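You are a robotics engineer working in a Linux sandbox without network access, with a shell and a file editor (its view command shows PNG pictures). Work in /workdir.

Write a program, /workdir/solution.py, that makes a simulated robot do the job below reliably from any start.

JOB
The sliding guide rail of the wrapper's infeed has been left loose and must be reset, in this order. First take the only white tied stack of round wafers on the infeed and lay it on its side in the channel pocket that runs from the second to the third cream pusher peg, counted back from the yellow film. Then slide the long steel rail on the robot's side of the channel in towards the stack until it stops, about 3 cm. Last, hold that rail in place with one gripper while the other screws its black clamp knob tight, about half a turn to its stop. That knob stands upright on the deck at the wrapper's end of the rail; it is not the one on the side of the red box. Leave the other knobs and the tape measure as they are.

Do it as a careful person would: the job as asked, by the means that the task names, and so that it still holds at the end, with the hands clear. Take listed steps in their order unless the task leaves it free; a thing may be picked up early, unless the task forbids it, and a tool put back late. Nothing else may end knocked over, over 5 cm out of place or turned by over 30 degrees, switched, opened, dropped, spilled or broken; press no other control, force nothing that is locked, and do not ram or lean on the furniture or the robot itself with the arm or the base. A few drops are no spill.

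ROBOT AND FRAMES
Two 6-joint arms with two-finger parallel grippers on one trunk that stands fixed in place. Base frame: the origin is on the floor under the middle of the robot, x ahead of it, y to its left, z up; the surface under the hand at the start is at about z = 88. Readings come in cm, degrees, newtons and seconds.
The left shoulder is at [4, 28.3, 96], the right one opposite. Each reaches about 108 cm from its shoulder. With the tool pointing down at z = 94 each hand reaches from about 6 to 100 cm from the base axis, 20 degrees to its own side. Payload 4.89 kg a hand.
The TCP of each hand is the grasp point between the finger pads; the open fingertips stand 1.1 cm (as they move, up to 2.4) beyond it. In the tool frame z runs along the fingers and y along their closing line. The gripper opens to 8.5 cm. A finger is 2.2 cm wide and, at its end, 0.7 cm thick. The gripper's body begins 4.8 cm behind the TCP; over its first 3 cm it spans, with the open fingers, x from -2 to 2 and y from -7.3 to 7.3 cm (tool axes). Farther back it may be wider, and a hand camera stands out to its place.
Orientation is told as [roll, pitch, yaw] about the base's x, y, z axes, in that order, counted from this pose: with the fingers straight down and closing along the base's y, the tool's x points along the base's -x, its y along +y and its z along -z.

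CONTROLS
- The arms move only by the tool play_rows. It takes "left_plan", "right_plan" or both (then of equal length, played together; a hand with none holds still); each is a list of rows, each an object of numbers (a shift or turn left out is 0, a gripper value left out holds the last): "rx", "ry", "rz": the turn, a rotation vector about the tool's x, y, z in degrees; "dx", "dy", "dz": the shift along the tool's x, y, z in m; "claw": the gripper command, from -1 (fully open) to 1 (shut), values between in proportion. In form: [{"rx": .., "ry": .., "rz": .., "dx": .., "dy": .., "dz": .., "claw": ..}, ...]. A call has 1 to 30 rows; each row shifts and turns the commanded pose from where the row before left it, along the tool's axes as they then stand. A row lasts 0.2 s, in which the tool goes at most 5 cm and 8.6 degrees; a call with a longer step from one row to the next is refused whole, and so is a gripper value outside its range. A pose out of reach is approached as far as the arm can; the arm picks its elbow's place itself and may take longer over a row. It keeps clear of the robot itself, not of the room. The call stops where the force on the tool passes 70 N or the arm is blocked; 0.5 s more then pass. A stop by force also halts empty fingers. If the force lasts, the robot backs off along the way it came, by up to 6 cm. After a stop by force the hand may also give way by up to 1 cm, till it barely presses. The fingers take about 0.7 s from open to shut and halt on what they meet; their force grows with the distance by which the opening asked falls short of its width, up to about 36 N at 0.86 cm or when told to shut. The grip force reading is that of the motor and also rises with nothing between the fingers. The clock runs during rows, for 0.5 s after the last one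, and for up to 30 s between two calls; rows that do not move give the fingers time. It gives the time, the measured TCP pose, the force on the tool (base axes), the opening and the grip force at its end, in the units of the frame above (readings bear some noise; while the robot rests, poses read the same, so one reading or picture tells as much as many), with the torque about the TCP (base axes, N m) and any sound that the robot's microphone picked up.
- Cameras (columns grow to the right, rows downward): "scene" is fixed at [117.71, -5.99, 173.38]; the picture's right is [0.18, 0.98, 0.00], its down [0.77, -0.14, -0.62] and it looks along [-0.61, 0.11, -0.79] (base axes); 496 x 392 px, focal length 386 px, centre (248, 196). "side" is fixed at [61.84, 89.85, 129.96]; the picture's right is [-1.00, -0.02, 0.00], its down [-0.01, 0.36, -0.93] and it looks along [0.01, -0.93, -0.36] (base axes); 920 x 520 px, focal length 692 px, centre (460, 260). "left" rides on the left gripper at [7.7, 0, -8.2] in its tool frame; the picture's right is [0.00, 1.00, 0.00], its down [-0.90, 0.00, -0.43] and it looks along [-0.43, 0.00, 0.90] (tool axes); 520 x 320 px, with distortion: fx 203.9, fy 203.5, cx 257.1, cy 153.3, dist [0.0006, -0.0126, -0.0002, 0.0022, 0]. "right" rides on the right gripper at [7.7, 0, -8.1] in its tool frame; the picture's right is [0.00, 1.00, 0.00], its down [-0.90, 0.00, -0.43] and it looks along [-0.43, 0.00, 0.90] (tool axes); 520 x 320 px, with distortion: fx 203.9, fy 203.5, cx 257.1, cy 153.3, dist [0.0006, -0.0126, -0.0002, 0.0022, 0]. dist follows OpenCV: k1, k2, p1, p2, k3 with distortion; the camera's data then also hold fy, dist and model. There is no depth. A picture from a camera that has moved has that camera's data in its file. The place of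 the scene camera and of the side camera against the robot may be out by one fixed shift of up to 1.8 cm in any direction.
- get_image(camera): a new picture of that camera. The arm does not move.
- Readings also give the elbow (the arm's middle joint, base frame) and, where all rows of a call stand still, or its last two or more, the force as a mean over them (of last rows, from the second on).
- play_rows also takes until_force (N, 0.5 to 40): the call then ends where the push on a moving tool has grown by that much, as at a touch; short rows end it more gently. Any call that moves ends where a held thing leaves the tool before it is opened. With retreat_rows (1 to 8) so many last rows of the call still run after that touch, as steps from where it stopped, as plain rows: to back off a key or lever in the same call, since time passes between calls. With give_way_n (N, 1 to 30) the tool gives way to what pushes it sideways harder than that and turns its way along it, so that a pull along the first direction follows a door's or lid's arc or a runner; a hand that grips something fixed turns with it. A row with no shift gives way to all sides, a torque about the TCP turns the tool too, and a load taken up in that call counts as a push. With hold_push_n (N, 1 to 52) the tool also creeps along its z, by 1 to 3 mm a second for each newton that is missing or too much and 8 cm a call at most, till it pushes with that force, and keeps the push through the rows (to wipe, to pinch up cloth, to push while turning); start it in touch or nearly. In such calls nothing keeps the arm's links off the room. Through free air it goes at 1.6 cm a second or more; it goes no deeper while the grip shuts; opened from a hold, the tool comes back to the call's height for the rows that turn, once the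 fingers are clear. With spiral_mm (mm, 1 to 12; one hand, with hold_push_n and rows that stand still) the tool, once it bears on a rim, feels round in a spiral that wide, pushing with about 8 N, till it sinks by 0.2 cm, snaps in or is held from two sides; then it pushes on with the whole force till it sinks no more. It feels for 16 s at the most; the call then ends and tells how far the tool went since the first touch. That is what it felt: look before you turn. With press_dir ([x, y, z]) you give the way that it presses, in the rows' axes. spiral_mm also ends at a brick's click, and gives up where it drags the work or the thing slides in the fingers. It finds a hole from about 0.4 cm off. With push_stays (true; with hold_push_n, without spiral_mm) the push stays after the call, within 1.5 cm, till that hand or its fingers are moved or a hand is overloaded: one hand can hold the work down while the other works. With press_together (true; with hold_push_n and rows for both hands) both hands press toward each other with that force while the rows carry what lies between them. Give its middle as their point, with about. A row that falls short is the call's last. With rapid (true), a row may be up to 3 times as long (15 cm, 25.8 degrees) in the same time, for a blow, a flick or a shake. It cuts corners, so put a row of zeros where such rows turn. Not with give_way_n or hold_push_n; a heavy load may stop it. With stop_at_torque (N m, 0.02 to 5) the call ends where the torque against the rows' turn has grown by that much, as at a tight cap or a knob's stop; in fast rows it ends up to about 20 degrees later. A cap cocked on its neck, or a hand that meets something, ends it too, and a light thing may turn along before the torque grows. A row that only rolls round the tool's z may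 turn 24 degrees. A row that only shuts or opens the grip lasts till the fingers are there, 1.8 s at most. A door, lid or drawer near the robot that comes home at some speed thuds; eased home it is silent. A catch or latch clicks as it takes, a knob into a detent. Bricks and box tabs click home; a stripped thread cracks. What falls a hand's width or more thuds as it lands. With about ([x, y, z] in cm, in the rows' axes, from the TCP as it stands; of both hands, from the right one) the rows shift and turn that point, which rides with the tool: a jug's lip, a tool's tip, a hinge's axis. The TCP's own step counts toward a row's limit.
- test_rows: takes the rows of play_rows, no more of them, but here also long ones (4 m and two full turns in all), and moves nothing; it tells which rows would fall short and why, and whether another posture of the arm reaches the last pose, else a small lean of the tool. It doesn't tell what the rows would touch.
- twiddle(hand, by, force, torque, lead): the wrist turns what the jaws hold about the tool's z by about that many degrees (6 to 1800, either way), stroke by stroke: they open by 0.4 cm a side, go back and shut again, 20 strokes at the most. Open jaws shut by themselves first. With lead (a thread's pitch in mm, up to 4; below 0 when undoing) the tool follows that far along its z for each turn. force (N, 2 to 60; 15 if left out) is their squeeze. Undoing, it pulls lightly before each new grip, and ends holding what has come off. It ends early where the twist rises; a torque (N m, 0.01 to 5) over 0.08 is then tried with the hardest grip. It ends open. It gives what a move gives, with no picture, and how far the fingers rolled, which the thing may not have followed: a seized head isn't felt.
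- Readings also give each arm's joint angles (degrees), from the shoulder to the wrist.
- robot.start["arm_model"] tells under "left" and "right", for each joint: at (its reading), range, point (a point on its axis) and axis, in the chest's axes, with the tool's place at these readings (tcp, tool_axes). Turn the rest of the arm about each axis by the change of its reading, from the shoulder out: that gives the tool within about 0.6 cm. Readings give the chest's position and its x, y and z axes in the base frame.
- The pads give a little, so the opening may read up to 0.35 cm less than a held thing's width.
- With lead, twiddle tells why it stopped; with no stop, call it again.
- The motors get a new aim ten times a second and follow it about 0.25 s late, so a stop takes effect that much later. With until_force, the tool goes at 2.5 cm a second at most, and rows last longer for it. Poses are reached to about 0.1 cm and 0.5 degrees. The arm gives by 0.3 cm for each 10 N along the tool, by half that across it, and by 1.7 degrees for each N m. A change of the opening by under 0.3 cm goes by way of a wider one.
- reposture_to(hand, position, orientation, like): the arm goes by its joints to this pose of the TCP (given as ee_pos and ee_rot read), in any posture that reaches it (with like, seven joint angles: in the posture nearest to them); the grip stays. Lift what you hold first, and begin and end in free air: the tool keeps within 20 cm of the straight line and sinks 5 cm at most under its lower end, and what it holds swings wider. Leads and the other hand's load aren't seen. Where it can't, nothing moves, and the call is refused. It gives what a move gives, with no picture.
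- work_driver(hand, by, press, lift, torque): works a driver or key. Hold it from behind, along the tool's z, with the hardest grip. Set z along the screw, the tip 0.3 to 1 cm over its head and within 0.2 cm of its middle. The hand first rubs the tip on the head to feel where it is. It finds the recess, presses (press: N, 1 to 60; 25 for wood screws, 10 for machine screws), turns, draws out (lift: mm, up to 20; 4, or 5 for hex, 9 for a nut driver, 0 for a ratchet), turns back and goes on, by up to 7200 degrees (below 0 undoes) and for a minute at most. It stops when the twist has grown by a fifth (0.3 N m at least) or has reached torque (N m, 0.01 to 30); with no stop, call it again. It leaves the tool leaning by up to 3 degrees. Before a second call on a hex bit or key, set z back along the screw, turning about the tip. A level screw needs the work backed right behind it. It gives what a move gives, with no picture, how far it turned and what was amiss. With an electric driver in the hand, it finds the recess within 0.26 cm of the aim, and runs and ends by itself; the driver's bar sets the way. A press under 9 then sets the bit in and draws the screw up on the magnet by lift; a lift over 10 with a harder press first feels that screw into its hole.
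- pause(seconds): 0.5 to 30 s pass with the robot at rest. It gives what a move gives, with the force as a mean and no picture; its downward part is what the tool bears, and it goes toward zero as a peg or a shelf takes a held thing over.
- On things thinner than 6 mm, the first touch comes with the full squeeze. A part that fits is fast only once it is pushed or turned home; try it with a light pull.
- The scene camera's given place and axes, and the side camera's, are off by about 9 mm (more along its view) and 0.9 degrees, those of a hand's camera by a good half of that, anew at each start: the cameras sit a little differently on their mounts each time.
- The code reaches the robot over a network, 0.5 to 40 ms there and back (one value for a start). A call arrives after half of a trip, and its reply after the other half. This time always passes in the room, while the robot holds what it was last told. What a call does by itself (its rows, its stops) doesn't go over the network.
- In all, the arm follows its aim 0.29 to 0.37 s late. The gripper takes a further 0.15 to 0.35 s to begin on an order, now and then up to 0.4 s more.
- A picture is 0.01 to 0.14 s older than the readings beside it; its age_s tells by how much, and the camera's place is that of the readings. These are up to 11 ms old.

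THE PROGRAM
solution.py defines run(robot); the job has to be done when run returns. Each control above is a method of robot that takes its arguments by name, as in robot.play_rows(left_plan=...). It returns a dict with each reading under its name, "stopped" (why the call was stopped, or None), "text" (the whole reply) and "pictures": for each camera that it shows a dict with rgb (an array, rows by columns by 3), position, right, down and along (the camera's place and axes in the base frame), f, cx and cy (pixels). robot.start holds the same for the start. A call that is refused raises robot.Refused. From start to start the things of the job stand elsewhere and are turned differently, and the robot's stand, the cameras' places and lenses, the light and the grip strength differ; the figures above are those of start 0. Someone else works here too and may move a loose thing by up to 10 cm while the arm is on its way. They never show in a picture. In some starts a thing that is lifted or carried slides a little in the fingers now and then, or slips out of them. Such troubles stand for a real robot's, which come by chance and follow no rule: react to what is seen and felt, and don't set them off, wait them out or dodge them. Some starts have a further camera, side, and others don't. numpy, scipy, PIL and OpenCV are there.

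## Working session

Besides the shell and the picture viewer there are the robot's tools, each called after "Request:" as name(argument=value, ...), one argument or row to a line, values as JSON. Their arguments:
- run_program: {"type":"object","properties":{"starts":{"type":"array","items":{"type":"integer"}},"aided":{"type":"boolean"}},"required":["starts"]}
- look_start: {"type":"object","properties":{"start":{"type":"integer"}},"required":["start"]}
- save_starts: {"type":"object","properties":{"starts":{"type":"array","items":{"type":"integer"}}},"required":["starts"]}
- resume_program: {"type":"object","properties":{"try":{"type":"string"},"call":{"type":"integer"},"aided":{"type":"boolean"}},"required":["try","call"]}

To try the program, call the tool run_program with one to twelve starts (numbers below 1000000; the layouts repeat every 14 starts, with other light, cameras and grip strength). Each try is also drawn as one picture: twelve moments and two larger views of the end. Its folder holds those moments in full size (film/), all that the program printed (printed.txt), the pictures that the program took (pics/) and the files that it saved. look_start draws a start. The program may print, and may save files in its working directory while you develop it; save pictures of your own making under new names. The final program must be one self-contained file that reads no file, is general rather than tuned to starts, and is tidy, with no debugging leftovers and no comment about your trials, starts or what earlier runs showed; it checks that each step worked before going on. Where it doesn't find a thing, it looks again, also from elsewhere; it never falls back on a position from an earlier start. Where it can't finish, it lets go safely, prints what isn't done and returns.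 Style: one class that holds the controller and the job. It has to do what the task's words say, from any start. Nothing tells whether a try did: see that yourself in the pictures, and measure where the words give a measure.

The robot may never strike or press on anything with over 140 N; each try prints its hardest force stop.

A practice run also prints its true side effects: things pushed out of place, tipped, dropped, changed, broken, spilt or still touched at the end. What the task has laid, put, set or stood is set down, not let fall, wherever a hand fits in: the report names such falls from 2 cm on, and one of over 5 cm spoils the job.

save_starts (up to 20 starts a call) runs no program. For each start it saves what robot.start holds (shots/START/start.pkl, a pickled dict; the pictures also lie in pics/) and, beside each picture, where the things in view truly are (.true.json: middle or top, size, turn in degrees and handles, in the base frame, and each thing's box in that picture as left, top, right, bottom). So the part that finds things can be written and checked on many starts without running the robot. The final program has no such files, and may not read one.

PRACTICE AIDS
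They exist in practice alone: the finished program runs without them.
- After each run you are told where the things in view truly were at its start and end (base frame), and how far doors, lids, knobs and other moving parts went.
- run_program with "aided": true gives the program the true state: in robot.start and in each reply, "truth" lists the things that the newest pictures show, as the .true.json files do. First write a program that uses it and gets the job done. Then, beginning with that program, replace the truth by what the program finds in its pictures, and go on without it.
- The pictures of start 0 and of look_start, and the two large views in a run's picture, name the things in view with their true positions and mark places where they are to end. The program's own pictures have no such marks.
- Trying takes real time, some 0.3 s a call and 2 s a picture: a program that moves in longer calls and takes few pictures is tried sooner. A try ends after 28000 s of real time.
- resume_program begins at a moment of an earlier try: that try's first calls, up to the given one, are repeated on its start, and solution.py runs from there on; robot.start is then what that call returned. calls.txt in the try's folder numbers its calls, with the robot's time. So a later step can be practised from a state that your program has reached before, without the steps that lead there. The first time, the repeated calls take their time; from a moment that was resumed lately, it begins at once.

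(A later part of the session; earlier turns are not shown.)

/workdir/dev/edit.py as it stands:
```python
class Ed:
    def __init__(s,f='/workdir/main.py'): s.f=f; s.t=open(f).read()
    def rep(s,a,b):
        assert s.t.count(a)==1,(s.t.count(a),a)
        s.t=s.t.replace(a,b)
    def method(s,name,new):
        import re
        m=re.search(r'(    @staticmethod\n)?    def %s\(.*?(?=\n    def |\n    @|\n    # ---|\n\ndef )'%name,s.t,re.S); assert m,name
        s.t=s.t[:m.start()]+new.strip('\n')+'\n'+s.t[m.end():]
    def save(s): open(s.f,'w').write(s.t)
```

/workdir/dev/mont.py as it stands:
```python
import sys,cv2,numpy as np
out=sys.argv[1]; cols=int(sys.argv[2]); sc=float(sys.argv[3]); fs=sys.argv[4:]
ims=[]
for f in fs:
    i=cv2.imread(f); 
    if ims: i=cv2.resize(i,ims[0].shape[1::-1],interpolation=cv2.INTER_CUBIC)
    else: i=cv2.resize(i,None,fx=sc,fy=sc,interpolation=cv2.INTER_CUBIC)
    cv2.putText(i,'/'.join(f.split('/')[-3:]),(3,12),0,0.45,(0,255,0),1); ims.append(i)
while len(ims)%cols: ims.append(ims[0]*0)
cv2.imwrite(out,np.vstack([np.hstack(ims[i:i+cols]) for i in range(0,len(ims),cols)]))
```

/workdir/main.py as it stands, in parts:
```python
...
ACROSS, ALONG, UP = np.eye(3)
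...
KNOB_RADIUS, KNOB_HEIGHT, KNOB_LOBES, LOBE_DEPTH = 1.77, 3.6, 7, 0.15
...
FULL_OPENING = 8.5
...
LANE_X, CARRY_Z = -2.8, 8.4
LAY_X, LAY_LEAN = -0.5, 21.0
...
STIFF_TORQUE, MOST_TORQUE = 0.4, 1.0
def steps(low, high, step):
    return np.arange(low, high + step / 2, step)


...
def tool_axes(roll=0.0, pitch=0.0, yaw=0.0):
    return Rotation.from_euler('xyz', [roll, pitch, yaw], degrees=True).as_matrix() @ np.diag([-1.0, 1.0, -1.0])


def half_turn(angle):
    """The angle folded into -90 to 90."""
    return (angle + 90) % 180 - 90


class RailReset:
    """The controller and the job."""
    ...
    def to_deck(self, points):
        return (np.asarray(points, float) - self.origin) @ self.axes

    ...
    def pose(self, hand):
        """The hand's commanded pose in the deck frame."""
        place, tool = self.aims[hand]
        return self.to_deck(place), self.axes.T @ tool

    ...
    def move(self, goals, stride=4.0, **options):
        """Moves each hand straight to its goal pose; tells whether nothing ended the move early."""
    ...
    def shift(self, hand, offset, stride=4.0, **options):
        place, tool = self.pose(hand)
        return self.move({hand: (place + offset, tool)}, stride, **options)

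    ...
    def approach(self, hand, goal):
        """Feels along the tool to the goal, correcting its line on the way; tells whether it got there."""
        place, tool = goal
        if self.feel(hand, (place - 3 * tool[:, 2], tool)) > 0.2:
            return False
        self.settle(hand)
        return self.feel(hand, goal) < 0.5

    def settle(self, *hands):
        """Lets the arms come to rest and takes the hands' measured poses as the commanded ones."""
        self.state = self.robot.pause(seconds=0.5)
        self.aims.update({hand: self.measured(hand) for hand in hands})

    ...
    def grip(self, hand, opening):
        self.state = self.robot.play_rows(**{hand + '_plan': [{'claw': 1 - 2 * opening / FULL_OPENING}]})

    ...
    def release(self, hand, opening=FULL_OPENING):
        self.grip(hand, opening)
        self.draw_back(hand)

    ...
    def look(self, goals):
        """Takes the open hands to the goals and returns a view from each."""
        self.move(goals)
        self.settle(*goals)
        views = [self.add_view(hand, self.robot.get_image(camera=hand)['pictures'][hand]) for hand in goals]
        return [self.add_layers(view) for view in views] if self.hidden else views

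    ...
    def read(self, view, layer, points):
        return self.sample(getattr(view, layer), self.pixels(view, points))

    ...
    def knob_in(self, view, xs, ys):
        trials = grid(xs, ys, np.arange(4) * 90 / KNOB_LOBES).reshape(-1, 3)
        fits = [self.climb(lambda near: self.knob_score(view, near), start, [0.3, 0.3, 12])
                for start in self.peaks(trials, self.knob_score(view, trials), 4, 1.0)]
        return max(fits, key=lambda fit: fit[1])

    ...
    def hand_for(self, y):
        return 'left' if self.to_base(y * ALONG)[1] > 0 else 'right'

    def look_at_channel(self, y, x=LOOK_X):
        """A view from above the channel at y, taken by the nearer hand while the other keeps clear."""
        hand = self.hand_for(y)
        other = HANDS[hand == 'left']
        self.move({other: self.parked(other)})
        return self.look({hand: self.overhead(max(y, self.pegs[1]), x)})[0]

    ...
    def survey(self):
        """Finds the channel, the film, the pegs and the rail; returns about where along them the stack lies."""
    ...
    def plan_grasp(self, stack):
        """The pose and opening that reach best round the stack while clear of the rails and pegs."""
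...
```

```bash
cd /workdir && python - <<'E'
import sys; sys.path.insert(0,'dev')
from edit import Ed
e=Ed()
e.method('knob_from_above','''
    def knob_from_above(self, knob):
        """x, y and the lobes' angle of the knob in a close view from above its supposed place, or None."""
        view, = self.look({'right': (np.array([knob[0] + 3, knob[1], 12]), tool_axes())})
        (x, y, _), score = self.knob_in(view, knob[0] + steps(-1, 1, 0.2), knob[1] + steps(-1, 1, 0.2))
        around = np.radians(np.arange(0, 360, 2))
        rim = [x, y, KNOB_HEIGHT] + KNOB_RADIUS * np.c_[np.cos(around), np.sin(around), 0 * around]
        lobes = -self.read(view, 'level', rim) @ np.exp(1j * KNOB_LOBES * around)
        return np.array([x, y, np.angle(lobes, deg=True) / KNOB_LOBES]) if score > 0.12 else None
''')
e.rep("abs(advance) < 3:","abs(advance) < 2.5:")
e.rep("STIFF_TORQUE, MOST_TORQUE = 0.4, 1.0","STIFF_TORQUE, MOST_TORQUE = 0.4, 1.5")
e.save()
E
cat > dev/drop_exp.py <<'E'


def drop_run(self):
    rng = np.random.default_rng(int(abs(self.robot.start['left_ee_pos'][0]) * 1000))
    self.survey()
    def truth():
        t = self.robot.truth['fanned tied wafer stack']
        return np.array([*self.to_deck(t['centre']), half_turn(t['yaw']), 0.0]), t
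    def shots(y):
        hand = self.hand_for(y)
        self.look_at_channel(y + rng.uniform(-4, 4))
        s = truth()[0]
        self.look_at_channel(s[1] + rng.choice([-8, 8]))
        self.look({hand: (np.array([s[0] - 4, s[1], 14]), tool_axes())})
        self.look({hand: (np.array([s[0] - 11, s[1], 14]), tool_axes())})
        return hand
    hand = shots(truth()[0][1])
    for k in range(3):
        s, t = truth()
        if abs(s[2] - 3.7) > 0.15 or (k and t['tilt'] > 60 and abs(s[2] - 3.7) > 0.11):
            break
        (place, tool), opening = self.plan_grasp(s)
        self.move({hand: (place - 14 * tool[:, 2], tool)})
        self.look({hand: (place - 8.5 * tool[:, 2], tool)})
        self.grip(hand, opening)
        if not self.approach(hand, (place, tool)):
            self.release(hand, opening); break
        self.grip(hand, 0)
        place, picked = self.pose(hand)
        middle = (s[:3] - place) @ picked * [1, 0, 1]
        side = 1 if picked[1, 0] < 0 else -1
        tool = tool_axes(-side * LAY_LEAN, 0, side * 90)
        peg = self.pegs[3]
        d = -1 if s[1] > peg else 1
        off = rng.uniform(-4.5, 3.5)
        for point, axes, stride in (((s[0], s[1], CARRY_Z), picked, 1.0), ((LANE_X, s[1], CARRY_Z), tool, 1.0), ((LANE_X, peg - d * 10, CARRY_Z), tool, 2.0)):
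            self.move({hand: (point - axes @ middle, axes)}, stride)
        n = 5
        goal = (np.array([LANE_X, peg + d * (off + 6), CARRY_Z]) - tool @ middle, tool)
        self.move({hand: (np.array([LANE_X, peg + d * (off - 10), CARRY_Z]) - tool @ middle, tool)}, 2.0)
        rows = self.rows(hand, goal, 8)
        rows[4]['claw'] = -1.0
        self.state = self.robot.play_rows(**{hand + '_plan': rows})
        self.settle(hand)
        self.shift(hand, 10 * UP)
        self.grip(hand, FULL_OPENING)
        hand = shots(peg)
        s, t = truth()
        print('off %.1f' % off, (s[:4] - [0, peg, 0, 0]).round(1), t['tilt'])


RailReset.run = drop_run
E
cat main.py dev/hooks.py dev/drop_exp.py > solution.py; python -c "import solution"
```

```text
(no output)
```

Request:
run_program(
  starts=[20,21,22,23,24,25,26,27,28,29],
  aided=true,
)

```text
start 20: the program ran to its end; ended at 84 s after 67 calls; force stops 0; side effects: none; picture: runs/010_start20/film.png
truly, at the start (base frame, cm): fanned tied wafer stack middle [80.0, 34.6, 91.6], turned -90.0 degrees; head feed pocket top [80.0, -13.7, 88.0], turned -90.0 degrees; sliding guide rail middle [69.7, 36.3, 90.3], slid to 3.0 (shut 0.0, open 3.0); head clamp knob middle [62.8, -40.0, 90.6], turned to 170.0 degrees (shut 0.0, open 180.0); tape measure middle [35.5, 30.1, 91.3], turned -93.0 degrees; chain pusher middle [80.0, 18.5, 88.2], slid to -0.0 (shut -10.4, open 0.4); chain pusher middle [80.0, -24.5, 88.2], slid to -0.0 (shut -10.4, open 0.4)
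truly, at the end (base frame, cm): fanned tied wafer stack middle [76.6, 20.9, 93.3], turned -97.0 degrees; head feed pocket top [80.0, -13.7, 88.0], turned -90.0 degrees; sliding guide rail middle [69.7, 36.3, 90.3], slid to 3.0 (shut 0.0, open 3.0); head clamp knob middle [62.8, -40.0, 90.6], turned to 170.0 degrees (shut 0.0, open 180.0); chain pusher middle [80.0, 18.5, 88.2], slid to -0.0 (shut -10.4, open 0.4); chain pusher middle [80.0, 40.0, 88.2], slid to -0.0 (shut -10.4, open 0.4); chain pusher middle [80.0, -3.0, 88.2], slid to -0.0 (shut -10.4, open 0.4); tape measure middle [35.5, 30.1, 91.3], turned -93.0 degrees; chain pusher middle [80.0, -24.5, 88.2], slid to -0.0 (shut -10.4, open 0.4); chain pusher middle [80.0, -46.0, 88.2], slid to -0.0 (shut -10.4, open 0.4); heater switch middle [45.1, -66.0, 94.1], turned to 60.0 degrees (shut 0.0, open 60.0); former width knob middle [68.7, -65.0, 94.0], turned to 0.0 degrees (shut 0.0, open 270.0); start button middle [36.0, -65.0, 93.7], slid to -0.0 (shut 0.0, open 0.5); former cheek middle [75.4, -64.3, 92.4], slid to 0.0 (shut 0.0, open 1.2)
truly, parts that move: sliding guide rail slides from 0 (shut) to 30 (open) mm: 30 at the start, 30 to 30 on the way, 30 at the end; head clamp knob turns from 0 (shut) to 180 (open) degrees: 170 at the start, 170 to 170 on the way, 170 at the end; chain pusher slides from -104 (shut) to 4 (open) mm: -0 at the start, -0 to -0 on the way, -0 at the end; former cheek slides from 0 (shut) to 12 (open) mm: 0 at the start, 0 to 0 on the way, 0 at the end; former width knob turns from 0 (shut) to 270 (open) degrees: 0 at the start, 0 to 0 on the way, 0 at the end; unwind roller turns from 0 (shut) to 360 (open) degrees: -0.1 at the start, -0.1 to -0.1 on the way, -0.1 at the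 end; heater switch turns from 0 (shut) to 60 (open) degrees: 60 at the start, 60 to 60 on the way, 60 at the end; start button slides from 0 (shut) to 5 (open) mm: -0 at the start, -0 to -0 on the way, -0 at the end
off -2.6 [-3.3  2.5  5.3 83. ] 36

start 21: the program ran to its end; ended at 81 s after 67 calls; force stops 0; side effects: stack tipped; picture: runs/010_start21/film.png
truly, at the start (base frame, cm): fanned tied wafer stack middle [75.0, 34.6, 91.6], turned -90.0 degrees; head feed pocket top [75.0, -13.7, 88.0], turned -90.0 degrees; sliding guide rail middle [64.7, 36.2, 90.3], slid to 3.0 (shut 0.0, open 3.0); head clamp knob middle [57.8, -40.0, 90.6], turned to 170.0 degrees (shut 0.0, open 180.0); tape measure middle [42.0, 24.3, 91.3], turned -90.0 degrees; chain pusher middle [75.0, -24.5, 88.2], slid to -0.0 (shut -10.4, open 0.4); chain pusher middle [75.0, -3.0, 88.2], slid to -0.0 (shut -10.4, open 0.4); chain pusher middle [75.0, -46.0, 88.2], slid to -0.0 (shut -10.4, open 0.4)
truly, at the end (base frame, cm): fanned tied wafer stack middle [72.2, 11.1, 91.9], turned -91.0 degrees; head feed pocket top [75.0, -13.7, 88.0], turned -90.0 degrees; sliding guide rail middle [64.7, 36.2, 90.3], slid to 3.0 (shut 0.0, open 3.0); head clamp knob middle [57.8, -40.0, 90.6], turned to 170.0 degrees (shut 0.0, open 180.0); chain pusher middle [75.0, 18.5, 88.2], slid to -0.0 (shut -10.4, open 0.4); chain pusher middle [75.0, -3.0, 88.2], slid to -0.0 (shut -10.4, open 0.4); tape measure middle [42.0, 24.3, 91.3], turned -90.0 degrees; chain carrier middle [75.5, 18.5, 79.4], slid to 0.0 (shut -110.4, open 100.8); chain carrier middle [75.5, 28.1, 79.4], slid to 0.0 (shut -100.8, open 110.4); chain pusher middle [75.0, -24.5, 88.2],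 slid to -0.0 (shut -10.4, open 0.4); chain pusher middle [75.0, 40.0, 88.2], slid to -0.0 (shut -10.4, open 0.4); chain pusher middle [75.0, -46.0, 88.2], slid to -0.0 (shut -10.4, open 0.4); heater switch middle [40.0, -66.0, 94.1], turned to 60.0 degrees (shut 0.0, open 60.0); chain carrier middle [75.4, -14.9, 79.4], slid to 0.0 (shut -143.8, open 67.5); start button middle [31.0, -65.0, 93.7], slid to -0.0 (shut 0.0, open 0.5); former width knob middle [63.6, -65.0, 94.0], turned to 0.0 degrees (shut 0.0, open 270.0)
truly, parts that move: sliding guide rail slides from 0 (shut) to 30 (open) mm: 30 at the start, 30 to 30 on the way, 30 at the end; head clamp knob turns from 0 (shut) to 180 (open) degrees: 170 at the start, 170 to 170 on the way, 170 at the end; chain pusher slides from -104 (shut) to 4 (open) mm: -0 at the start, -0 to -0 on the way, -0 at the end; chain carrier slides from -1320 (shut) to 793 (open) mm: 0 at the start, 0 to 0 on the way, 0 at the end; chain carrier slides from -1438 (shut) to 675 (open) mm: 0 at the start, 0 to 0 on the way, 0 at the end; chain carrier slides from -1104 (shut) to 1008 (open) mm: 0 at the start, 0 to 0 on the way, 0 at the end; chain carrier slides from -1223 (shut) to 890 (open) mm: 0 at the start, 0 to 0 on the way, 0 at the end; chain carrier slides from -1534 (shut) to 578 (open) mm: 0 at the start, 0 to 0 on the way, 0 at the end
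off 0.5 [-2.8 -7.3  3.9 89. ] 81

start 22: the program ran to its end; ended at 129 s after 99 calls; force stops 0; side effects: stack tipped; picture: runs/010_start22/film.png
truly, at the start (base frame, cm): fanned tied wafer stack middle [79.1, 33.7, 91.7], turned -71.0 degrees; head feed pocket top [80.0, -8.7, 88.0], turned -90.0 degrees; sliding guide rail middle [69.7, 41.3, 90.3], slid to 3.0 (shut 0.0, open 3.0); head clamp knob middle [62.8, -35.0, 90.6], turned to 170.0 degrees (shut 0.0, open 180.0); tape measure middle [41.5, 35.0, 91.3], turned -90.0 degrees
truly, at the end (base frame, cm): fanned tied wafer stack middle [76.6, 26.2, 93.2], turned -94.0 degrees; head feed pocket top [80.0, -8.7, 88.0], turned -90.0 degrees; sliding guide rail middle [69.7, 41.3, 90.3], slid to 3.0 (shut 0.0, open 3.0); head clamp knob middle [62.8, -35.0, 90.6], turned to 170.0 degrees (shut 0.0, open 180.0); chain pusher middle [80.0, 23.5, 88.2], slid to -0.0 (shut -10.4, open 0.4); chain pusher middle [80.0, 45.1, 88.2], slid to -0.0 (shut -10.4, open 0.4); tape measure middle [41.5, 35.0, 91.3], turned -90.0 degrees; chain carrier middle [80.5, 33.2, 79.4], slid to 0.0 (shut -100.8, open 110.4); chain pusher middle [80.0, 33.2, 78.2], slid to -0.0 (shut -0.4, open 10.4); chain carrier middle [80.5, 11.7, 79.4], slid to 0.0 (shut -122.3, open 89.0); chain pusher middle [80.0, 2.1, 88.2], slid to -0.0 (shut -10.4, open 0.4); chain pusher middle [80.0, -19.4, 88.2], slid to -0.0 (shut -10.4, open 0.4); chain carrier middle [80.5, 2.1, 79.4], slid to 0.0 (shut -132.0, open 79.3); chain pusher middle [80.0, -40.9, 88.2], slid to -0.0 (shut -10.4, open 0.4); heater switch middle [45.1, -61.0, 94.1], turned to 60.0 degrees (shut 0.0, open 60.0); start button middle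 [36.0, -60.0, 93.7], slid to -0.0 (shut 0.0, open 0.5)
truly, parts that move: sliding guide rail slides from 0 (shut) to 30 (open) mm: 30 at the start, 30 to 30 on the way, 30 at the end; head clamp knob turns from 0 (shut) to 180 (open) degrees: 170 at the start, 170 to 170 on the way, 170 at the end; chain pusher slides from -104 (shut) to 4 (open) mm: -0 at the start, -0 to -0 on the way, -0 at the end; chain carrier slides from -1438 (shut) to 675 (open) mm: 0 at the start, 0 to 0 on the way, 0 at the end; chain carrier slides from -1008 (shut) to 1104 (open) mm: 0 at the start, 0 to 0 on the way, 0 at the end; chain pusher slides from -4 (shut) to 104 (open) mm: -0 at the start, -0 to -0 on the way, -0 at the end; chain carrier slides from -1320 (shut) to 793 (open) mm: 0 at the start, 0 to 0 on the way, 0 at the end; chain carrier slides from -1534 (shut) to 578 (open) mm: 0 at the start, 0 to 0 on the way, 0 at the end
off -2.7 [ -2.7   4.2   3.7 -84. ] 15
off -2.3 [-3.5  2.5  5.2 86. ] 44

start 23: the program ran to its end; ended at 86 s after 67 calls; force stops 0; side effects: stack tipped; picture: runs/010_start23/film.png
truly, at the start (base frame, cm): fanned tied wafer stack middle [78.7, 24.4, 91.7], turned -175.0 degrees; head feed pocket top [80.0, -13.7, 88.0], turned -90.0 degrees; sliding guide rail middle [69.7, 36.2, 90.3], slid to 3.0 (shut 0.0, open 3.0); head clamp knob middle [62.8, -40.0, 90.6], turned to 170.0 degrees (shut 0.0, open 180.0); tape measure middle [47.0, 24.8, 91.3], turned -90.0 degrees
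truly, at the end (base frame, cm): fanned tied wafer stack middle [76.7, 21.7, 93.1], turned -96.0 degrees; head feed pocket top [80.0, -13.7, 88.0], turned -90.0 degrees; sliding guide rail middle [69.7, 36.2, 90.3], slid to 3.0 (shut 0.0, open 3.0); head clamp knob middle [62.8, -40.0, 90.6], turned to 170.0 degrees (shut 0.0, open 180.0); chain pusher middle [80.0, 18.5, 88.2], slid to -0.0 (shut -10.4, open 0.4); tape measure middle [47.0, 24.8, 91.3], turned -90.0 degrees; chain pusher middle [80.0, 40.0, 88.2], slid to -0.0 (shut -10.4, open 0.4); chain carrier middle [80.5, 18.5, 79.4], slid to 0.0 (shut -110.4, open 100.8); chain carrier middle [80.5, 28.1, 79.4], slid to 0.0 (shut -100.8, open 110.4); chain pusher middle [80.0, 28.1, 78.2], slid to -0.0 (shut -0.4, open 10.4); chain carrier middle [80.5, 6.6, 79.4], slid to 0.0 (shut -122.3, open 89.0); chain pusher middle [80.0, -3.0, 88.2], slid to -0.0 (shut -10.4, open 0.4); chain pusher middle [80.0, -24.5, 88.2], slid to -0.0 (shut -10.4, open 0.4); chain pusher middle [80.0, -46.0, 88.2], slid to -0.0 (shut -10.4, open 0.4); chain carrier middle [80.4, -3.0, 79.4], slid to 0.0 (shut -132.0, open 79.3); heater switch middle [45.0, -66.0, 94.1], turned to 60.0 degrees (shut 0.0, open 60.0)
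truly, parts that move: sliding guide rail slides from 0 (shut) to 30 (open) mm: 30 at the start, 30 to 30 on the way, 30 at the end; head clamp knob turns from 0 (shut) to 180 (open) degrees: 170 at the start, 170 to 170 on the way, 170 at the end; chain pusher slides from -104 (shut) to 4 (open) mm: -0 at the start, -0 to -0 on the way, -0 at the end; chain carrier slides from -1008 (shut) to 1104 (open) mm: 0 at the start, 0 to 0 on the way, 0 at the end; chain carrier slides from -1320 (shut) to 793 (open) mm: 0 at the start, 0 to 0 on the way, 0 at the end; chain carrier slides from -1438 (shut) to 675 (open) mm: 0 at the start, 0 to 0 on the way, 0 at the end; chain pusher slides from -4 (shut) to 104 (open) mm: -0 at the start, -0 to -0 on the way, -0 at the end; chain carrier slides from -1223 (shut) to 890 (open) mm: 0 at the start, 0 to 0 on the way, 0 at the end
off -1.4 [-3.3  3.2  5.1 84. ] 40

start 24: the program ran to its end; ended at 89 s after 67 calls; force stops 0; side effects: stack tipped; fanned tied wafer stack was let fall 3 cm into its place; picture: runs/010_start24/film.png
truly, at the start (base frame, cm): fanned tied wafer stack middle [78.5, 12.0, 91.7], turned 57.0 degrees; head feed pocket top [80.0, -13.7, 88.0], turned -90.0 degrees; sliding guide rail middle [69.7, 36.3, 90.3], slid to 3.0 (shut 0.0, open 3.0); head clamp knob middle [62.8, -40.0, 90.6], turned to 170.0 degrees (shut 0.0, open 180.0); tape measure middle [32.3, 29.7, 91.3], turned -90.0 degrees
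truly, at the end (base frame, cm): fanned tied wafer stack middle [77.3, 25.6, 91.9], turned 113.0 degrees; head feed pocket top [80.0, -13.7, 88.0], turned -90.0 degrees; sliding guide rail middle [69.7, 36.3, 90.3], slid to 3.0 (shut 0.0, open 3.0); head clamp knob middle [62.8, -40.0, 90.6], turned to 170.0 degrees (shut 0.0, open 180.0); chain pusher middle [80.0, 18.5, 88.2], slid to -0.0 (shut -10.4, open 0.4); chain carrier middle [80.5, 28.2, 79.4], slid to 0.0 (shut -100.8, open 110.4); chain pusher middle [80.0, 28.2, 78.2], slid to -0.0 (shut -0.4, open 10.4); chain carrier middle [80.5, 18.5, 79.4], slid to 0.0 (shut -110.4, open 100.8); chain carrier middle [80.4, 6.7, 79.4], slid to 0.0 (shut -122.3, open 89.0); chain pusher middle [80.0, -24.5, 88.2], slid to -0.0 (shut -10.4, open 0.4); chain pusher middle [80.0, -3.0, 88.2], slid to -0.0 (shut -10.4, open 0.4); tape measure middle [32.3, 29.7, 91.3], turned -90.0 degrees; chain pusher middle [80.0, -46.0, 88.2], slid to -0.0 (shut -10.4, open 0.4); heater switch middle [45.0, -66.0, 94.1], turned to 60.0 degrees (shut 0.0, open 60.0); start button middle [36.0, -65.0, 93.7], slid to -0.0 (shut 0.0, open 0.5); former width knob middle [68.7, -65.0, 94.0], turned to 0.0 degrees (shut 0.0, open 270.0)
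truly, parts that move: sliding guide rail slides from 0 (shut) to 30 (open) mm: 30 at the start, 30 to 30 on the way, 30 at the end; head clamp knob turns from 0 (shut) to 180 (open) degrees: 170 at the start, 170 to 170 on the way, 170 at the end; chain pusher slides from -104 (shut) to 4 (open) mm: -0 at the start, -0 to -0 on the way, -0 at the end; chain carrier slides from -1008 (shut) to 1104 (open) mm: 0 at the start, 0 to 0 on the way, 0 at the end; chain carrier slides from -1438 (shut) to 675 (open) mm: 0 at the start, 0 to 0 on the way, 0 at the end; chain pusher slides from -4 (shut) to 104 (open) mm: -0 at the start, -0 to -0 on the way, -0 at the end; chain carrier slides from -1104 (shut) to 1008 (open) mm: 0 at the start, 0 to 0 on the way, 0 at the end; chain carrier slides from -1223 (shut) to 890 (open) mm: 0 at the start, 0 to 0 on the way, 0 at the end
off 1.9 [ -2.7   7.1   3.9 -67. ] 81

start 25: the program ran to its end; ended at 54 s after 49 calls; force stops 0; side effects: none; picture: runs/010_start25/film.png
truly, at the start (base frame, cm): fanned tied wafer stack middle [73.4, 33.7, 91.7], turned -99.0 degrees; head feed pocket top [75.0, -13.7, 88.0], turned -90.0 degrees; sliding guide rail middle [64.7, 36.2, 90.3], slid to 3.0 (shut 0.0, open 3.0); head clamp knob middle [57.8, -40.0, 90.6], turned to 170.0 degrees (shut 0.0, open 180.0); chain pusher middle [75.0, -24.5, 88.2], slid to -0.0 (shut -10.4, open 0.4); chain pusher middle [75.0, -46.0, 88.2], slid to -0.0 (shut -10.4, open 0.4); tape measure middle [42.0, 47.9, 91.3], turned -90.0 degrees; chain pusher middle [75.0, 18.5, 88.2], slid to -0.0 (shut -10.4, open 0.4); unwind roller middle [75.0, -65.0, 122.5], turned to -0.1 degrees (shut 0.0, open 360.0); chain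 pusher middle [75.0, -3.0, 88.2], slid to -0.0 (shut -10.4, open 0.4); chain pusher middle [75.0, 40.0, 88.2], slid to -0.0 (shut -10.4, open 0.4); former width knob middle [63.6, -65.0, 94.0], turned to 0.0 degrees (shut 0.0, open 270.0)
truly, at the end (base frame, cm): fanned tied wafer stack middle [73.4, 33.7, 91.7], turned -99.0 degrees; head feed pocket top [75.0, -13.7, 88.0], turned -90.0 degrees; sliding guide rail middle [64.7, 36.2, 90.3], slid to 3.0 (shut 0.0, open 3.0); head clamp knob middle [57.8, -40.0, 90.6], turned to 170.0 degrees (shut 0.0, open 180.0); chain pusher middle [75.0, 18.5, 88.2], slid to -0.0 (shut -10.4, open 0.4); chain carrier middle [75.5, 28.1, 79.4], slid to 0.0 (shut -100.8, open 110.4); chain pusher middle [75.0, 28.1, 78.2], slid to -0.0 (shut -0.4, open 10.4); chain carrier middle [75.5, 18.5, 79.4], slid to 0.0 (shut -110.4, open 100.8); chain carrier middle [75.5, 49.6, 79.4], slid to 0.0 (shut -79.3, open 132.0); chain pusher middle [75.0, 61.5, 88.2], slid to -0.0 (shut -10.4, open 0.4); chain pusher middle [75.0, -24.5, 88.2], slid to -0.0 (shut -10.4, open 0.4); heater switch middle [40.0, -66.0, 94.1], turned to 60.0 degrees (shut 0.0, open 60.0); chain pusher middle [75.0, -46.0, 88.2], slid to -0.0 (shut -10.4, open 0.4); chain carrier middle [75.5, 61.5, 79.4], slid to 0.0 (shut -67.5, open 143.8); chain pusher middle [75.0, -3.0, 88.2], slid to -0.0 (shut -10.4, open 0.4); start button middle [31.0, -65.0, 93.7], slid to -0.0 (shut 0.0, open 0.5)
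truly, parts that move: sliding guide rail slides from 0 (shut) to 30 (open) mm: 30 at the start, 30 to 30 on the way, 30 at the end; head clamp knob turns from 0 (shut) to 180 (open) degrees: 170 at the start, 170 to 170 on the way, 170 at the end; chain pusher slides from -104 (shut) to 4 (open) mm: -0 at the start, -0 to -0 on the way, -0 at the end; unwind roller turns from 0 (shut) to 360 (open) degrees: -0.1 at the start, -0.1 to -0.1 on the way, -0.1 at the end; former width knob turns from 0 (shut) to 270 (open) degrees: 0 at the start, 0 to 0 on the way, 0 at the end; chain carrier slides from -1320 (shut) to 793 (open) mm: 0 at the start, 0 to 0 on the way, 0 at the end; chain carrier slides from -1008 (shut) to 1104 (open) mm: 0 at the start, 0 to 0 on the way, 0 at the end; chain carrier slides from -1438 (shut) to 675 (open) mm: 0 at the start, 0 to 0 on the way, 0 at the end

start 26: the program ran to its end; ended at 80 s after 68 calls; force stops 0; side effects: stack tipped; fanned tied wafer stack was let fall 3 cm into its place; picture: runs/010_start26/film.png
truly, at the start (base frame, cm): fanned tied wafer stack middle [73.2, 19.4, 91.7], turned 99.0 degrees; head feed pocket top [75.0, -18.7, 88.0], turned -90.0 degrees; sliding guide rail middle [64.7, 31.3, 90.3], slid to 3.0 (shut 0.0, open 3.0); head clamp knob middle [57.8, -45.0, 90.6], turned to 170.0 degrees (shut 0.0, open 180.0); tape measure middle [35.6, 24.4, 91.3], turned -94.0 degrees; chain pusher middle [75.0, -29.5, 88.2], slid to -0.0 (shut -10.4, open 0.4); chain pusher middle [75.0, 13.5, 88.2], slid to -0.0 (shut -10.4, open 0.4); chain pusher middle [75.0, -8.0, 88.2], slid to -0.0 (shut -10.4, open 0.4)
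truly, at the end (base frame, cm): fanned tied wafer stack middle [71.9, 4.2, 92.5], turned -102.0 degrees; head feed pocket top [75.0, -18.7, 88.0], turned -90.0 degrees; sliding guide rail middle [64.7, 31.3, 90.3], slid to 3.0 (shut 0.0, open 3.0); head clamp knob middle [57.8, -45.0, 90.6], turned to 170.0 degrees (shut 0.0, open 180.0); chain pusher middle [75.0, 13.5, 88.2], slid to -0.0 (shut -10.4, open 0.4); chain pusher middle [75.0, -8.0, 88.2], slid to -0.0 (shut -10.4, open 0.4); chain pusher middle [75.0, -29.5, 88.2], slid to -0.0 (shut -10.4, open 0.4); chain pusher middle [75.0, 35.0, 88.2], slid to -0.0 (shut -10.4, open 0.4); tape measure middle [35.6, 24.4, 91.3], turned -94.0 degrees
truly, parts that move: sliding guide rail slides from 0 (shut) to 30 (open) mm: 30 at the start, 30 to 30 on the way, 30 at the end; head clamp knob turns from 0 (shut) to 180 (open) degrees: 170 at the start, 170 to 170 on the way, 170 at the end; chain pusher slides from -104 (shut) to 4 (open) mm: -0 at the start, -0 to -0 on the way, -0 at the end; chain carrier slides from -1320 (shut) to 793 (open) mm: 0 at the start, 0 to 0 on the way, 0 at the end; chain carrier slides from -890 (shut) to 1223 (open) mm: 0 at the start, 0 to 0 on the way, 0 at the end; chain carrier slides from -1008 (shut) to 1104 (open) mm: 0 at the start, 0 to 0 on the way, 0 at the end; chain carrier slides from -1223 (shut) to 890 (open) mm: 0 at the start, 0 to 0 on the way, 0 at the end; chain carrier slides from -1438 (shut) to 675 (open) mm: 0 at the start, 0 to 0 on the way, 0 at the end
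off 1.7 [-3.1 -9.2  4.5 78. ] 91

start 27: the program crashed; ended at 35 s after 38 calls; force stops 0; side effects: none; picture: runs/010_start27/film.png
truly, at the start (base frame, cm): fanned tied wafer stack middle [75.0, 29.6, 91.6], turned -90.0 degrees; head feed pocket top [75.0, -18.7, 88.0], turned -90.0 degrees; sliding guide rail middle [64.7, 31.3, 90.3], slid to 3.0 (shut 0.0, open 3.0); head clamp knob middle [57.8, -45.0, 90.6], turned to 170.0 degrees (shut 0.0, open 180.0); tape measure middle [31.8, 24.5, 91.3], turned -92.0 degrees; chain pusher middle [75.0, -29.4, 88.2], slid to -0.0 (shut -10.4, open 0.4); chain pusher middle [75.0, 13.6, 88.2], slid to -0.0 (shut -10.4, open 0.4)
truly, at the end (base frame, cm): fanned tied wafer stack middle [75.0, 29.6, 91.6], turned -90.0 degrees; head feed pocket top [75.0, -18.7, 88.0], turned -90.0 degrees; sliding guide rail middle [64.7, 31.3, 90.3], slid to 3.0 (shut 0.0, open 3.0); head clamp knob middle [57.8, -45.0, 90.6], turned to 170.0 degrees (shut 0.0, open 180.0); chain pusher middle [75.0, 13.6, 88.2], slid to -0.0 (shut -10.4, open 0.4); chain pusher middle [75.0, -50.9, 88.2], slid to -0.0 (shut -10.4, open 0.4); chain pusher middle [75.0, -29.4, 88.2], slid to -0.0 (shut -10.4, open 0.4); chain pusher middle [75.0, -7.9, 88.2], slid to -0.0 (shut -10.4, open 0.4); chain carrier middle [75.5, 1.7, 79.4], slid to 0.0 (shut -122.3, open 89.0); chain carrier middle [75.5, 13.6, 79.4], slid to 0.0 (shut -110.4, open 100.8); chain carrier middle [75.5, -29.4, 79.4], slid to 0.0 (shut -153.4, open 57.8); chain carrier middle [75.5, -7.9, 79.4], slid to 0.0 (shut -132.0, open 79.3); former width knob middle [63.7, -70.0, 94.0], turned to 0.0 degrees (shut 0.0, open 270.0); former cheek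 middle [70.5, -69.3, 92.4], slid to 0.0 (shut 0.0, open 1.2); unwind roller middle [75.0, -70.0, 122.5], turned to -0.1 degrees (shut 0.0, open 360.0); chain carrier middle [75.5, -19.8, 79.4], slid to 0.0 (shut -143.8, open 67.5)
truly, parts that move: sliding guide rail slides from 0 (shut) to 30 (open) mm: 30 at the start, 30 to 30 on the way, 30 at the end; head clamp knob turns from 0 (shut) to 180 (open) degrees: 170 at the start, 170 to 170 on the way, 170 at the end; chain pusher slides from -104 (shut) to 4 (open) mm: -0 at the start, -0 to -0 on the way, -0 at the end; chain carrier slides from -1320 (shut) to 793 (open) mm: 0 at the start, 0 to 0 on the way, 0 at the end; chain carrier slides from -1223 (shut) to 890 (open) mm: 0 at the start, 0 to 0 on the way, 0 at the end; chain carrier slides from -1438 (shut) to 675 (open) mm: 0 at the start, 0 to 0 on the way, 0 at the end; chain carrier slides from -1104 (shut) to 1008 (open) mm: 0 at the start, 0 to 0 on the way, 0 at the end; chain carrier slides from -1534 (shut) to 578 (open) mm: 0 at the start, 0 to 0 on the way, 0 at the end
Traceback (most recent call last):
  File "solution.py", line 812, in run
    job.run()
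    ~~~~~~~^^
  File "solution.py", line 820, in drop_run
    self.survey()
    ~~~~~~~~~~~^^
  File "solution.py", line 546, in survey
    raise RuntimeError('the pegs and the rail were not found')
RuntimeError: the pegs and the rail were not found

start 28: the program ran to its end; ended at 77 s after 67 calls; force stops 0; side effects: stack tipped; picture: runs/010_start28/film.png
truly, at the start (base frame, cm): fanned tied wafer stack middle [80.0, 39.6, 91.6], turned -90.0 degrees; head feed pocket top [80.0, -8.7, 88.0], turned -90.0 degrees; sliding guide rail middle [69.7, 41.3, 90.3], slid to 3.0 (shut 0.0, open 3.0); head clamp knob middle [62.8, -35.0, 90.6], turned to 170.0 degrees (shut 0.0, open 180.0); tape measure middle [47.0, 17.6, 91.3], turned -90.0 degrees; chain pusher middle [80.0, 23.6, 88.2], slid to -0.0 (shut -10.4, open 0.4)
truly, at the end (base frame, cm): fanned tied wafer stack middle [77.1, 16.4, 91.9], turned -84.0 degrees; head feed pocket top [80.0, -8.7, 88.0], turned -90.0 degrees; sliding guide rail middle [69.7, 41.3, 90.3], slid to 3.0 (shut 0.0, open 3.0); head clamp knob middle [62.8, -35.0, 90.6], turned to 170.0 degrees (shut 0.0, open 180.0); chain pusher middle [80.0, 23.5, 88.2], slid to -0.0 (shut -10.4, open 0.4); tape measure middle [47.0, 17.6, 91.3], turned -90.0 degrees; chain pusher middle [80.0, 2.1, 88.2], slid to -0.0 (shut -10.4, open 0.4); chain carrier middle [80.5, 11.7, 79.4], slid to 0.0 (shut -122.3, open 89.0); chain carrier middle [80.5, 23.5, 79.4], slid to 0.0 (shut -110.4, open 100.8); chain carrier middle [80.5, 2.1, 79.4], slid to 0.0 (shut -132.0, open 79.3); chain carrier middle [80.5, 33.2, 79.4], slid to 0.0 (shut -100.8, open 110.4); chain pusher middle [80.0, 33.2, 78.2], slid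 to -0.0 (shut -0.4, open 10.4); chain pusher middle [80.0, -19.4, 88.2], slid to -0.0 (shut -10.4, open 0.4); chain pusher middle [80.0, 45.1, 88.2], slid to -0.0 (shut -10.4, open 0.4); chain pusher middle [80.0, -40.9, 88.2], slid to -0.0 (shut -10.4, open 0.4); heater switch middle [45.1, -61.0, 94.1], turned to 60.0 degrees (shut 0.0, open 60.0)
truly, parts that move: sliding guide rail slides from 0 (shut) to 30 (open) mm: 30 at the start, 30 to 30 on the way, 30 at the end; head clamp knob turns from 0 (shut) to 180 (open) degrees: 170 at the start, 170 to 170 on the way, 170 at the end; chain pusher slides from -104 (shut) to 4 (open) mm: -0 at the start, -0 to -0 on the way, -0 at the end; chain carrier slides from -1438 (shut) to 675 (open) mm: 0 at the start, 0 to 0 on the way, 0 at the end; chain carrier slides from -1104 (shut) to 1008 (open) mm: 0 at the start, 0 to 0 on the way, 0 at the end; chain carrier slides from -1320 (shut) to 793 (open) mm: 0 at the start, 0 to 0 on the way, 0 at the end; chain carrier slides from -1534 (shut) to 578 (open) mm: 0 at the start, 0 to 0 on the way, 0 at the end; chain carrier slides from -1223 (shut) to 890 (open) mm: 0 at the start, 0 to 0 on the way, 0 at the end
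off 0.1 [ -2.9  -7.    3.9 -84. ] 81

start 29: the program ran to its end; ended at 116 s after 98 calls; force stops 0; side effects: stack tipped; picture: runs/010_start29/film.png
truly, at the start (base frame, cm): fanned tied wafer stack middle [83.4, 36.8, 91.8], turned -134.0 degrees; head feed pocket top [85.0, -8.7, 88.0], turned -90.0 degrees; sliding guide rail middle [74.7, 41.3, 90.3], slid to 3.0 (shut 0.0, open 3.0); head clamp knob middle [67.8, -35.0, 90.6], turned to 170.0 degrees (shut 0.0, open 180.0); tape measure middle [69.6, 35.0, 91.4], turned -90.0 degrees; chain pusher middle [85.0, 23.6, 88.2], slid to -0.0 (shut -10.4, open 0.4)
truly, at the end (base frame, cm): fanned tied wafer stack middle [82.1, 15.6, 91.9], turned -77.0 degrees; head feed pocket top [85.0, -8.7, 88.0], turned -90.0 degrees; sliding guide rail middle [74.7, 41.3, 90.3], slid to 3.0 (shut 0.0, open 3.0); head clamp knob middle [67.8, -35.0, 90.6], turned to 170.0 degrees (shut 0.0, open 180.0); chain pusher middle [85.0, 23.6, 88.2], slid to -0.0 (shut -10.4, open 0.4); tape measure middle [69.6, 35.0, 91.4], turned -90.0 degrees; chain pusher middle [85.0, 2.1, 88.2], slid to -0.0 (shut -10.4, open 0.4); chain carrier middle [85.4, 11.7, 79.4], slid to 0.0 (shut -122.3, open 89.0); chain carrier middle [85.4, 2.1, 79.4], slid to 0.0 (shut -132.0, open 79.3); chain pusher middle [85.0, -19.4, 88.2], slid to -0.0 (shut -10.4, open 0.4); chain pusher middle [85.0, 45.1, 88.2], slid to -0.0 (shut -10.4, open 0.4); chain pusher middle [85.0, -40.9, 88.2], slid to -0.0 (shut -10.4, open 0.4); heater switch middle [50.1, -61.0, 94.1], turned to 60.0 degrees (shut 0.0, open 60.0); chain carrier middle [85.4, -9.8, 79.4], slid to 0.0 (shut -143.8, open 67.5); start button middle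 [41.0, -60.0, 93.7], slid to -0.0 (shut 0.0, open 0.5); former width knob middle [73.7, -60.0, 94.0], turned to 0.0 degrees (shut 0.0, open 270.0)
truly, parts that move: sliding guide rail slides from 0 (shut) to 30 (open) mm: 30 at the start, 30 to 30 on the way, 30 at the end; head clamp knob turns from 0 (shut) to 180 (open) degrees: 170 at the start, 170 to 170 on the way, 170 at the end; chain pusher slides from -104 (shut) to 4 (open) mm: -0 at the start, -0 to -0 on the way, -0 at the end; chain carrier slides from -1438 (shut) to 675 (open) mm: 0 at the start, 0 to 0 on the way, 0 at the end; chain carrier slides from -1320 (shut) to 793 (open) mm: 0 at the start, 0 to 0 on the way, 0 at the end; chain carrier slides from -1223 (shut) to 890 (open) mm: 0 at the start, 0 to 0 on the way, 0 at the end; former cheek slides from 0 (shut) to 12 (open) mm: 0 at the start, 0 to 0 on the way, 0 at the end; former width knob turns from 0 (shut) to 270 (open) degrees: 0 at the start, 0 to 0 on the way, 0 at the end
off -3.9 [ 0.1  5.2  3.6 89. ] 24
off 2.1 [ -2.8  -7.8   3.9 -77. ] 81
```

```bash
cd /workdir; grep '=>' runs/010_start27/log.txt | cut -c1-150; echo; grep -E 'approach|plan_grasp' runs/010_start25/log.txt | cut -c1-230; grep -h -E '=> (find_rail|find_pegs|align)' runs/010_start*/log.txt | cut -c1-75 | awk '{printf "%s | ", $0; if (NR%4==0) print ""}' | sed 's/np.float64//g; s/array//g; s/  */ /g' | head -20; python dev/mont.py /tmp/m.png 2 1.3 $(ls runs/010_start27/pics/*.png | tail -4)
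```

```text
   => align_with_slot (True, array([74.92,  0.  , 88.  ]), np.float64(0.0)) (0.4s)
   => film_mouth None (0.0s)
   => film_mouth -62.0 (0.0s)
   => align_with_slot (True, array([74.84,  0.  , 88.  ]), np.float64(-0.09999994923043797)) (0.1s)
   => find_pegs None (0.1s)
   => align_with_slot (False, array([74.84,  0.  , 88.  ]), np.float64(-0.09999994923043797)) (0.4s)
   => align_with_slot (False, array([74.84,  0.  , 88.  ]), np.float64(-0.09999994923043797)) (0.3s)

   => plan_grasp (array([ 1. , -0. , -0.3]), array([12.,  0., 81.]), 8.5) (2.6s)
  46.4 drop_run/approach/feel/move {'until_force': 5.0} l [73.81, 32.53, 94.78] [12.0, 0.4, 81.0] F[0.1, 0.0, 0.3] T[0.0, 0.01, 0.02] w8.48 g0.0  
  47.4 _run_code/drop_run/approach/settle {'seconds': 0.5} l [73.82, 32.53, 94.79] [12.0, 0.4, 81.0] F[-0.6, 0.2, -0.1] T[-0.02, -0.03, -0.02] w8.48 g0.1 r [46.99, -33.01, 107.0] [-0.2, -0.2, -0.2] F[-0.4, 0.1, 0.5] T[0.02, -0.02,
  48.7 drop_run/approach/feel/move {'until_force': 5.0} l [73.72, 32.61, 93.91] [11.8, 0.3, 81.0] F[-0.7, 0.6, -0.2] T[0.01, -0.05, 0.01] w8.48 g0.1 stopped in row 4 (left hand): the force on the tool changed by as much as was ask
  49.7 drop_run/approach/feel/move/settle {'seconds': 0.5} l [73.69, 32.62, 93.9] [11.9, 0.3, 81.0] F[0.7, 0.0, 0.9] T[-0.01, -0.02, -0.02] w8.48 g0.1 r [46.99, -33.01, 107.0] [-0.2, -0.2, -0.2] F[0.2, -0.3, -0.7] T[0.02, 0.01, 0.
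 => align_with_slot (True, ([79.86, 0. , 88. ]), (0.0)) | => align_with_slot (True, ([79.91, -0. , 88. ]), (-2.22 | => find_pegs [-46.06 -24.58 -3.1 18.38 39.86 61.34 82.82 104.3 ] ( | => find_rail_edge -6.9999999999998685 (0.0s) | 
 => align_with_slot (True, ([75.2, 0. , 88. ]), (0.0)) (0 | => align_with_slot (True, ([74.99, 0. , 88. ]), (-2.22 | => find_pegs [-45.88 -24.44 -3. 18.44 39.88 61.32 82.76 104.2 ] ( | => find_rail_edge -7.049999999999869 (0.0s) | 
 => align_with_slot (True, ([80.12, 0. , 88. ]), (0.0)) | => align_with_slot (True, ([80.07, 0. , 88. ]), (-0.09 | => find_pegs [-40.64 -19.18 2.28 23.74 45.2 66.66 88.12 109.58] ( | => find_rail_edge -6.9999999999998685 (0.0s) | 
 => align_with_slot (True, ([80.06, 0. , 88. ]), (0.0)) | => align_with_slot (True, ([80.03, -0. , 88. ]), (0.199 | => find_pegs [-45.75 -24.33 -2.91 18.51 39.93 61.35 82.77 104.19] ( | => find_rail_edge -7.049999999999869 (0.0s) | 
 => align_with_slot (True, ([79.95, 0. , 88. ]), (0.0)) | => align_with_slot (True, ([80., -0., 88.]), (-0.09999994 | => find_pegs [-45.75 -24.33 -2.91 18.51 39.93 61.35 82.77 104.19] ( | => find_rail_edge -6.9999999999998685 (0.0s) | 
 => align_with_slot (True, ([75.31, 0. , 88. ]), (0.0)) | => align_with_slot (True, ([75.09, 0. , 88. ]), (-0.09 | => find_pegs [-45.95 -24.47 -2.99 18.49 39.97 61.45 82.93 104.41] ( | => find_rail_edge -7.09999999999987 (0.0s) | 
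 => align_with_slot (True, ([74.97, 0. , 88. ]), (0.0)) | => align_with_slot (True, ([74.95, 0. , 88. ]), (-0.09 | => find_pegs [-50.83 -29.41 -7.99 13.43 34.85 56.27 77.69 99.11] ( | => find_rail_edge -6.9999999999998685 (0.0s) | 
 => align_with_slot (True, ([74.92, 0. , 88. ]), (0.0)) | => align_with_slot (True, ([74.84, 0. , 88. ]), (-0.09 | => find_pegs None (0.1s) | => align_with_slot (False, ([74.84, 0. , 88. ]), (-0.0 | 
 => align_with_slot (False, ([74.84, 0. , 88. ]), (-0.0 | => align_with_slot (True, ([79.95, 0. , 88. ]), (0.0)) | => align_with_slot (True, ([80.01, 0. , 88. ]), (0.099 | => find_pegs [-40.61 -19.27 2.07 23.41 44.75 66.09 87.43 108.77] ( | 
 => find_rail_edge -6.9999999999998685 (0.0s) | => align_with_slot (True, ([85.01, 0. , 88. ]), (0.0)) | => align_with_slot (True, ([84.97, -0. , 88. ]), (0.099 | => find_pegs [-40.6 -19.28 2.04 23.36 44.68 66. 87.32 108.64] ( | 
 => find_rail_edge -7.049999999999869 (0.0s) | 
```

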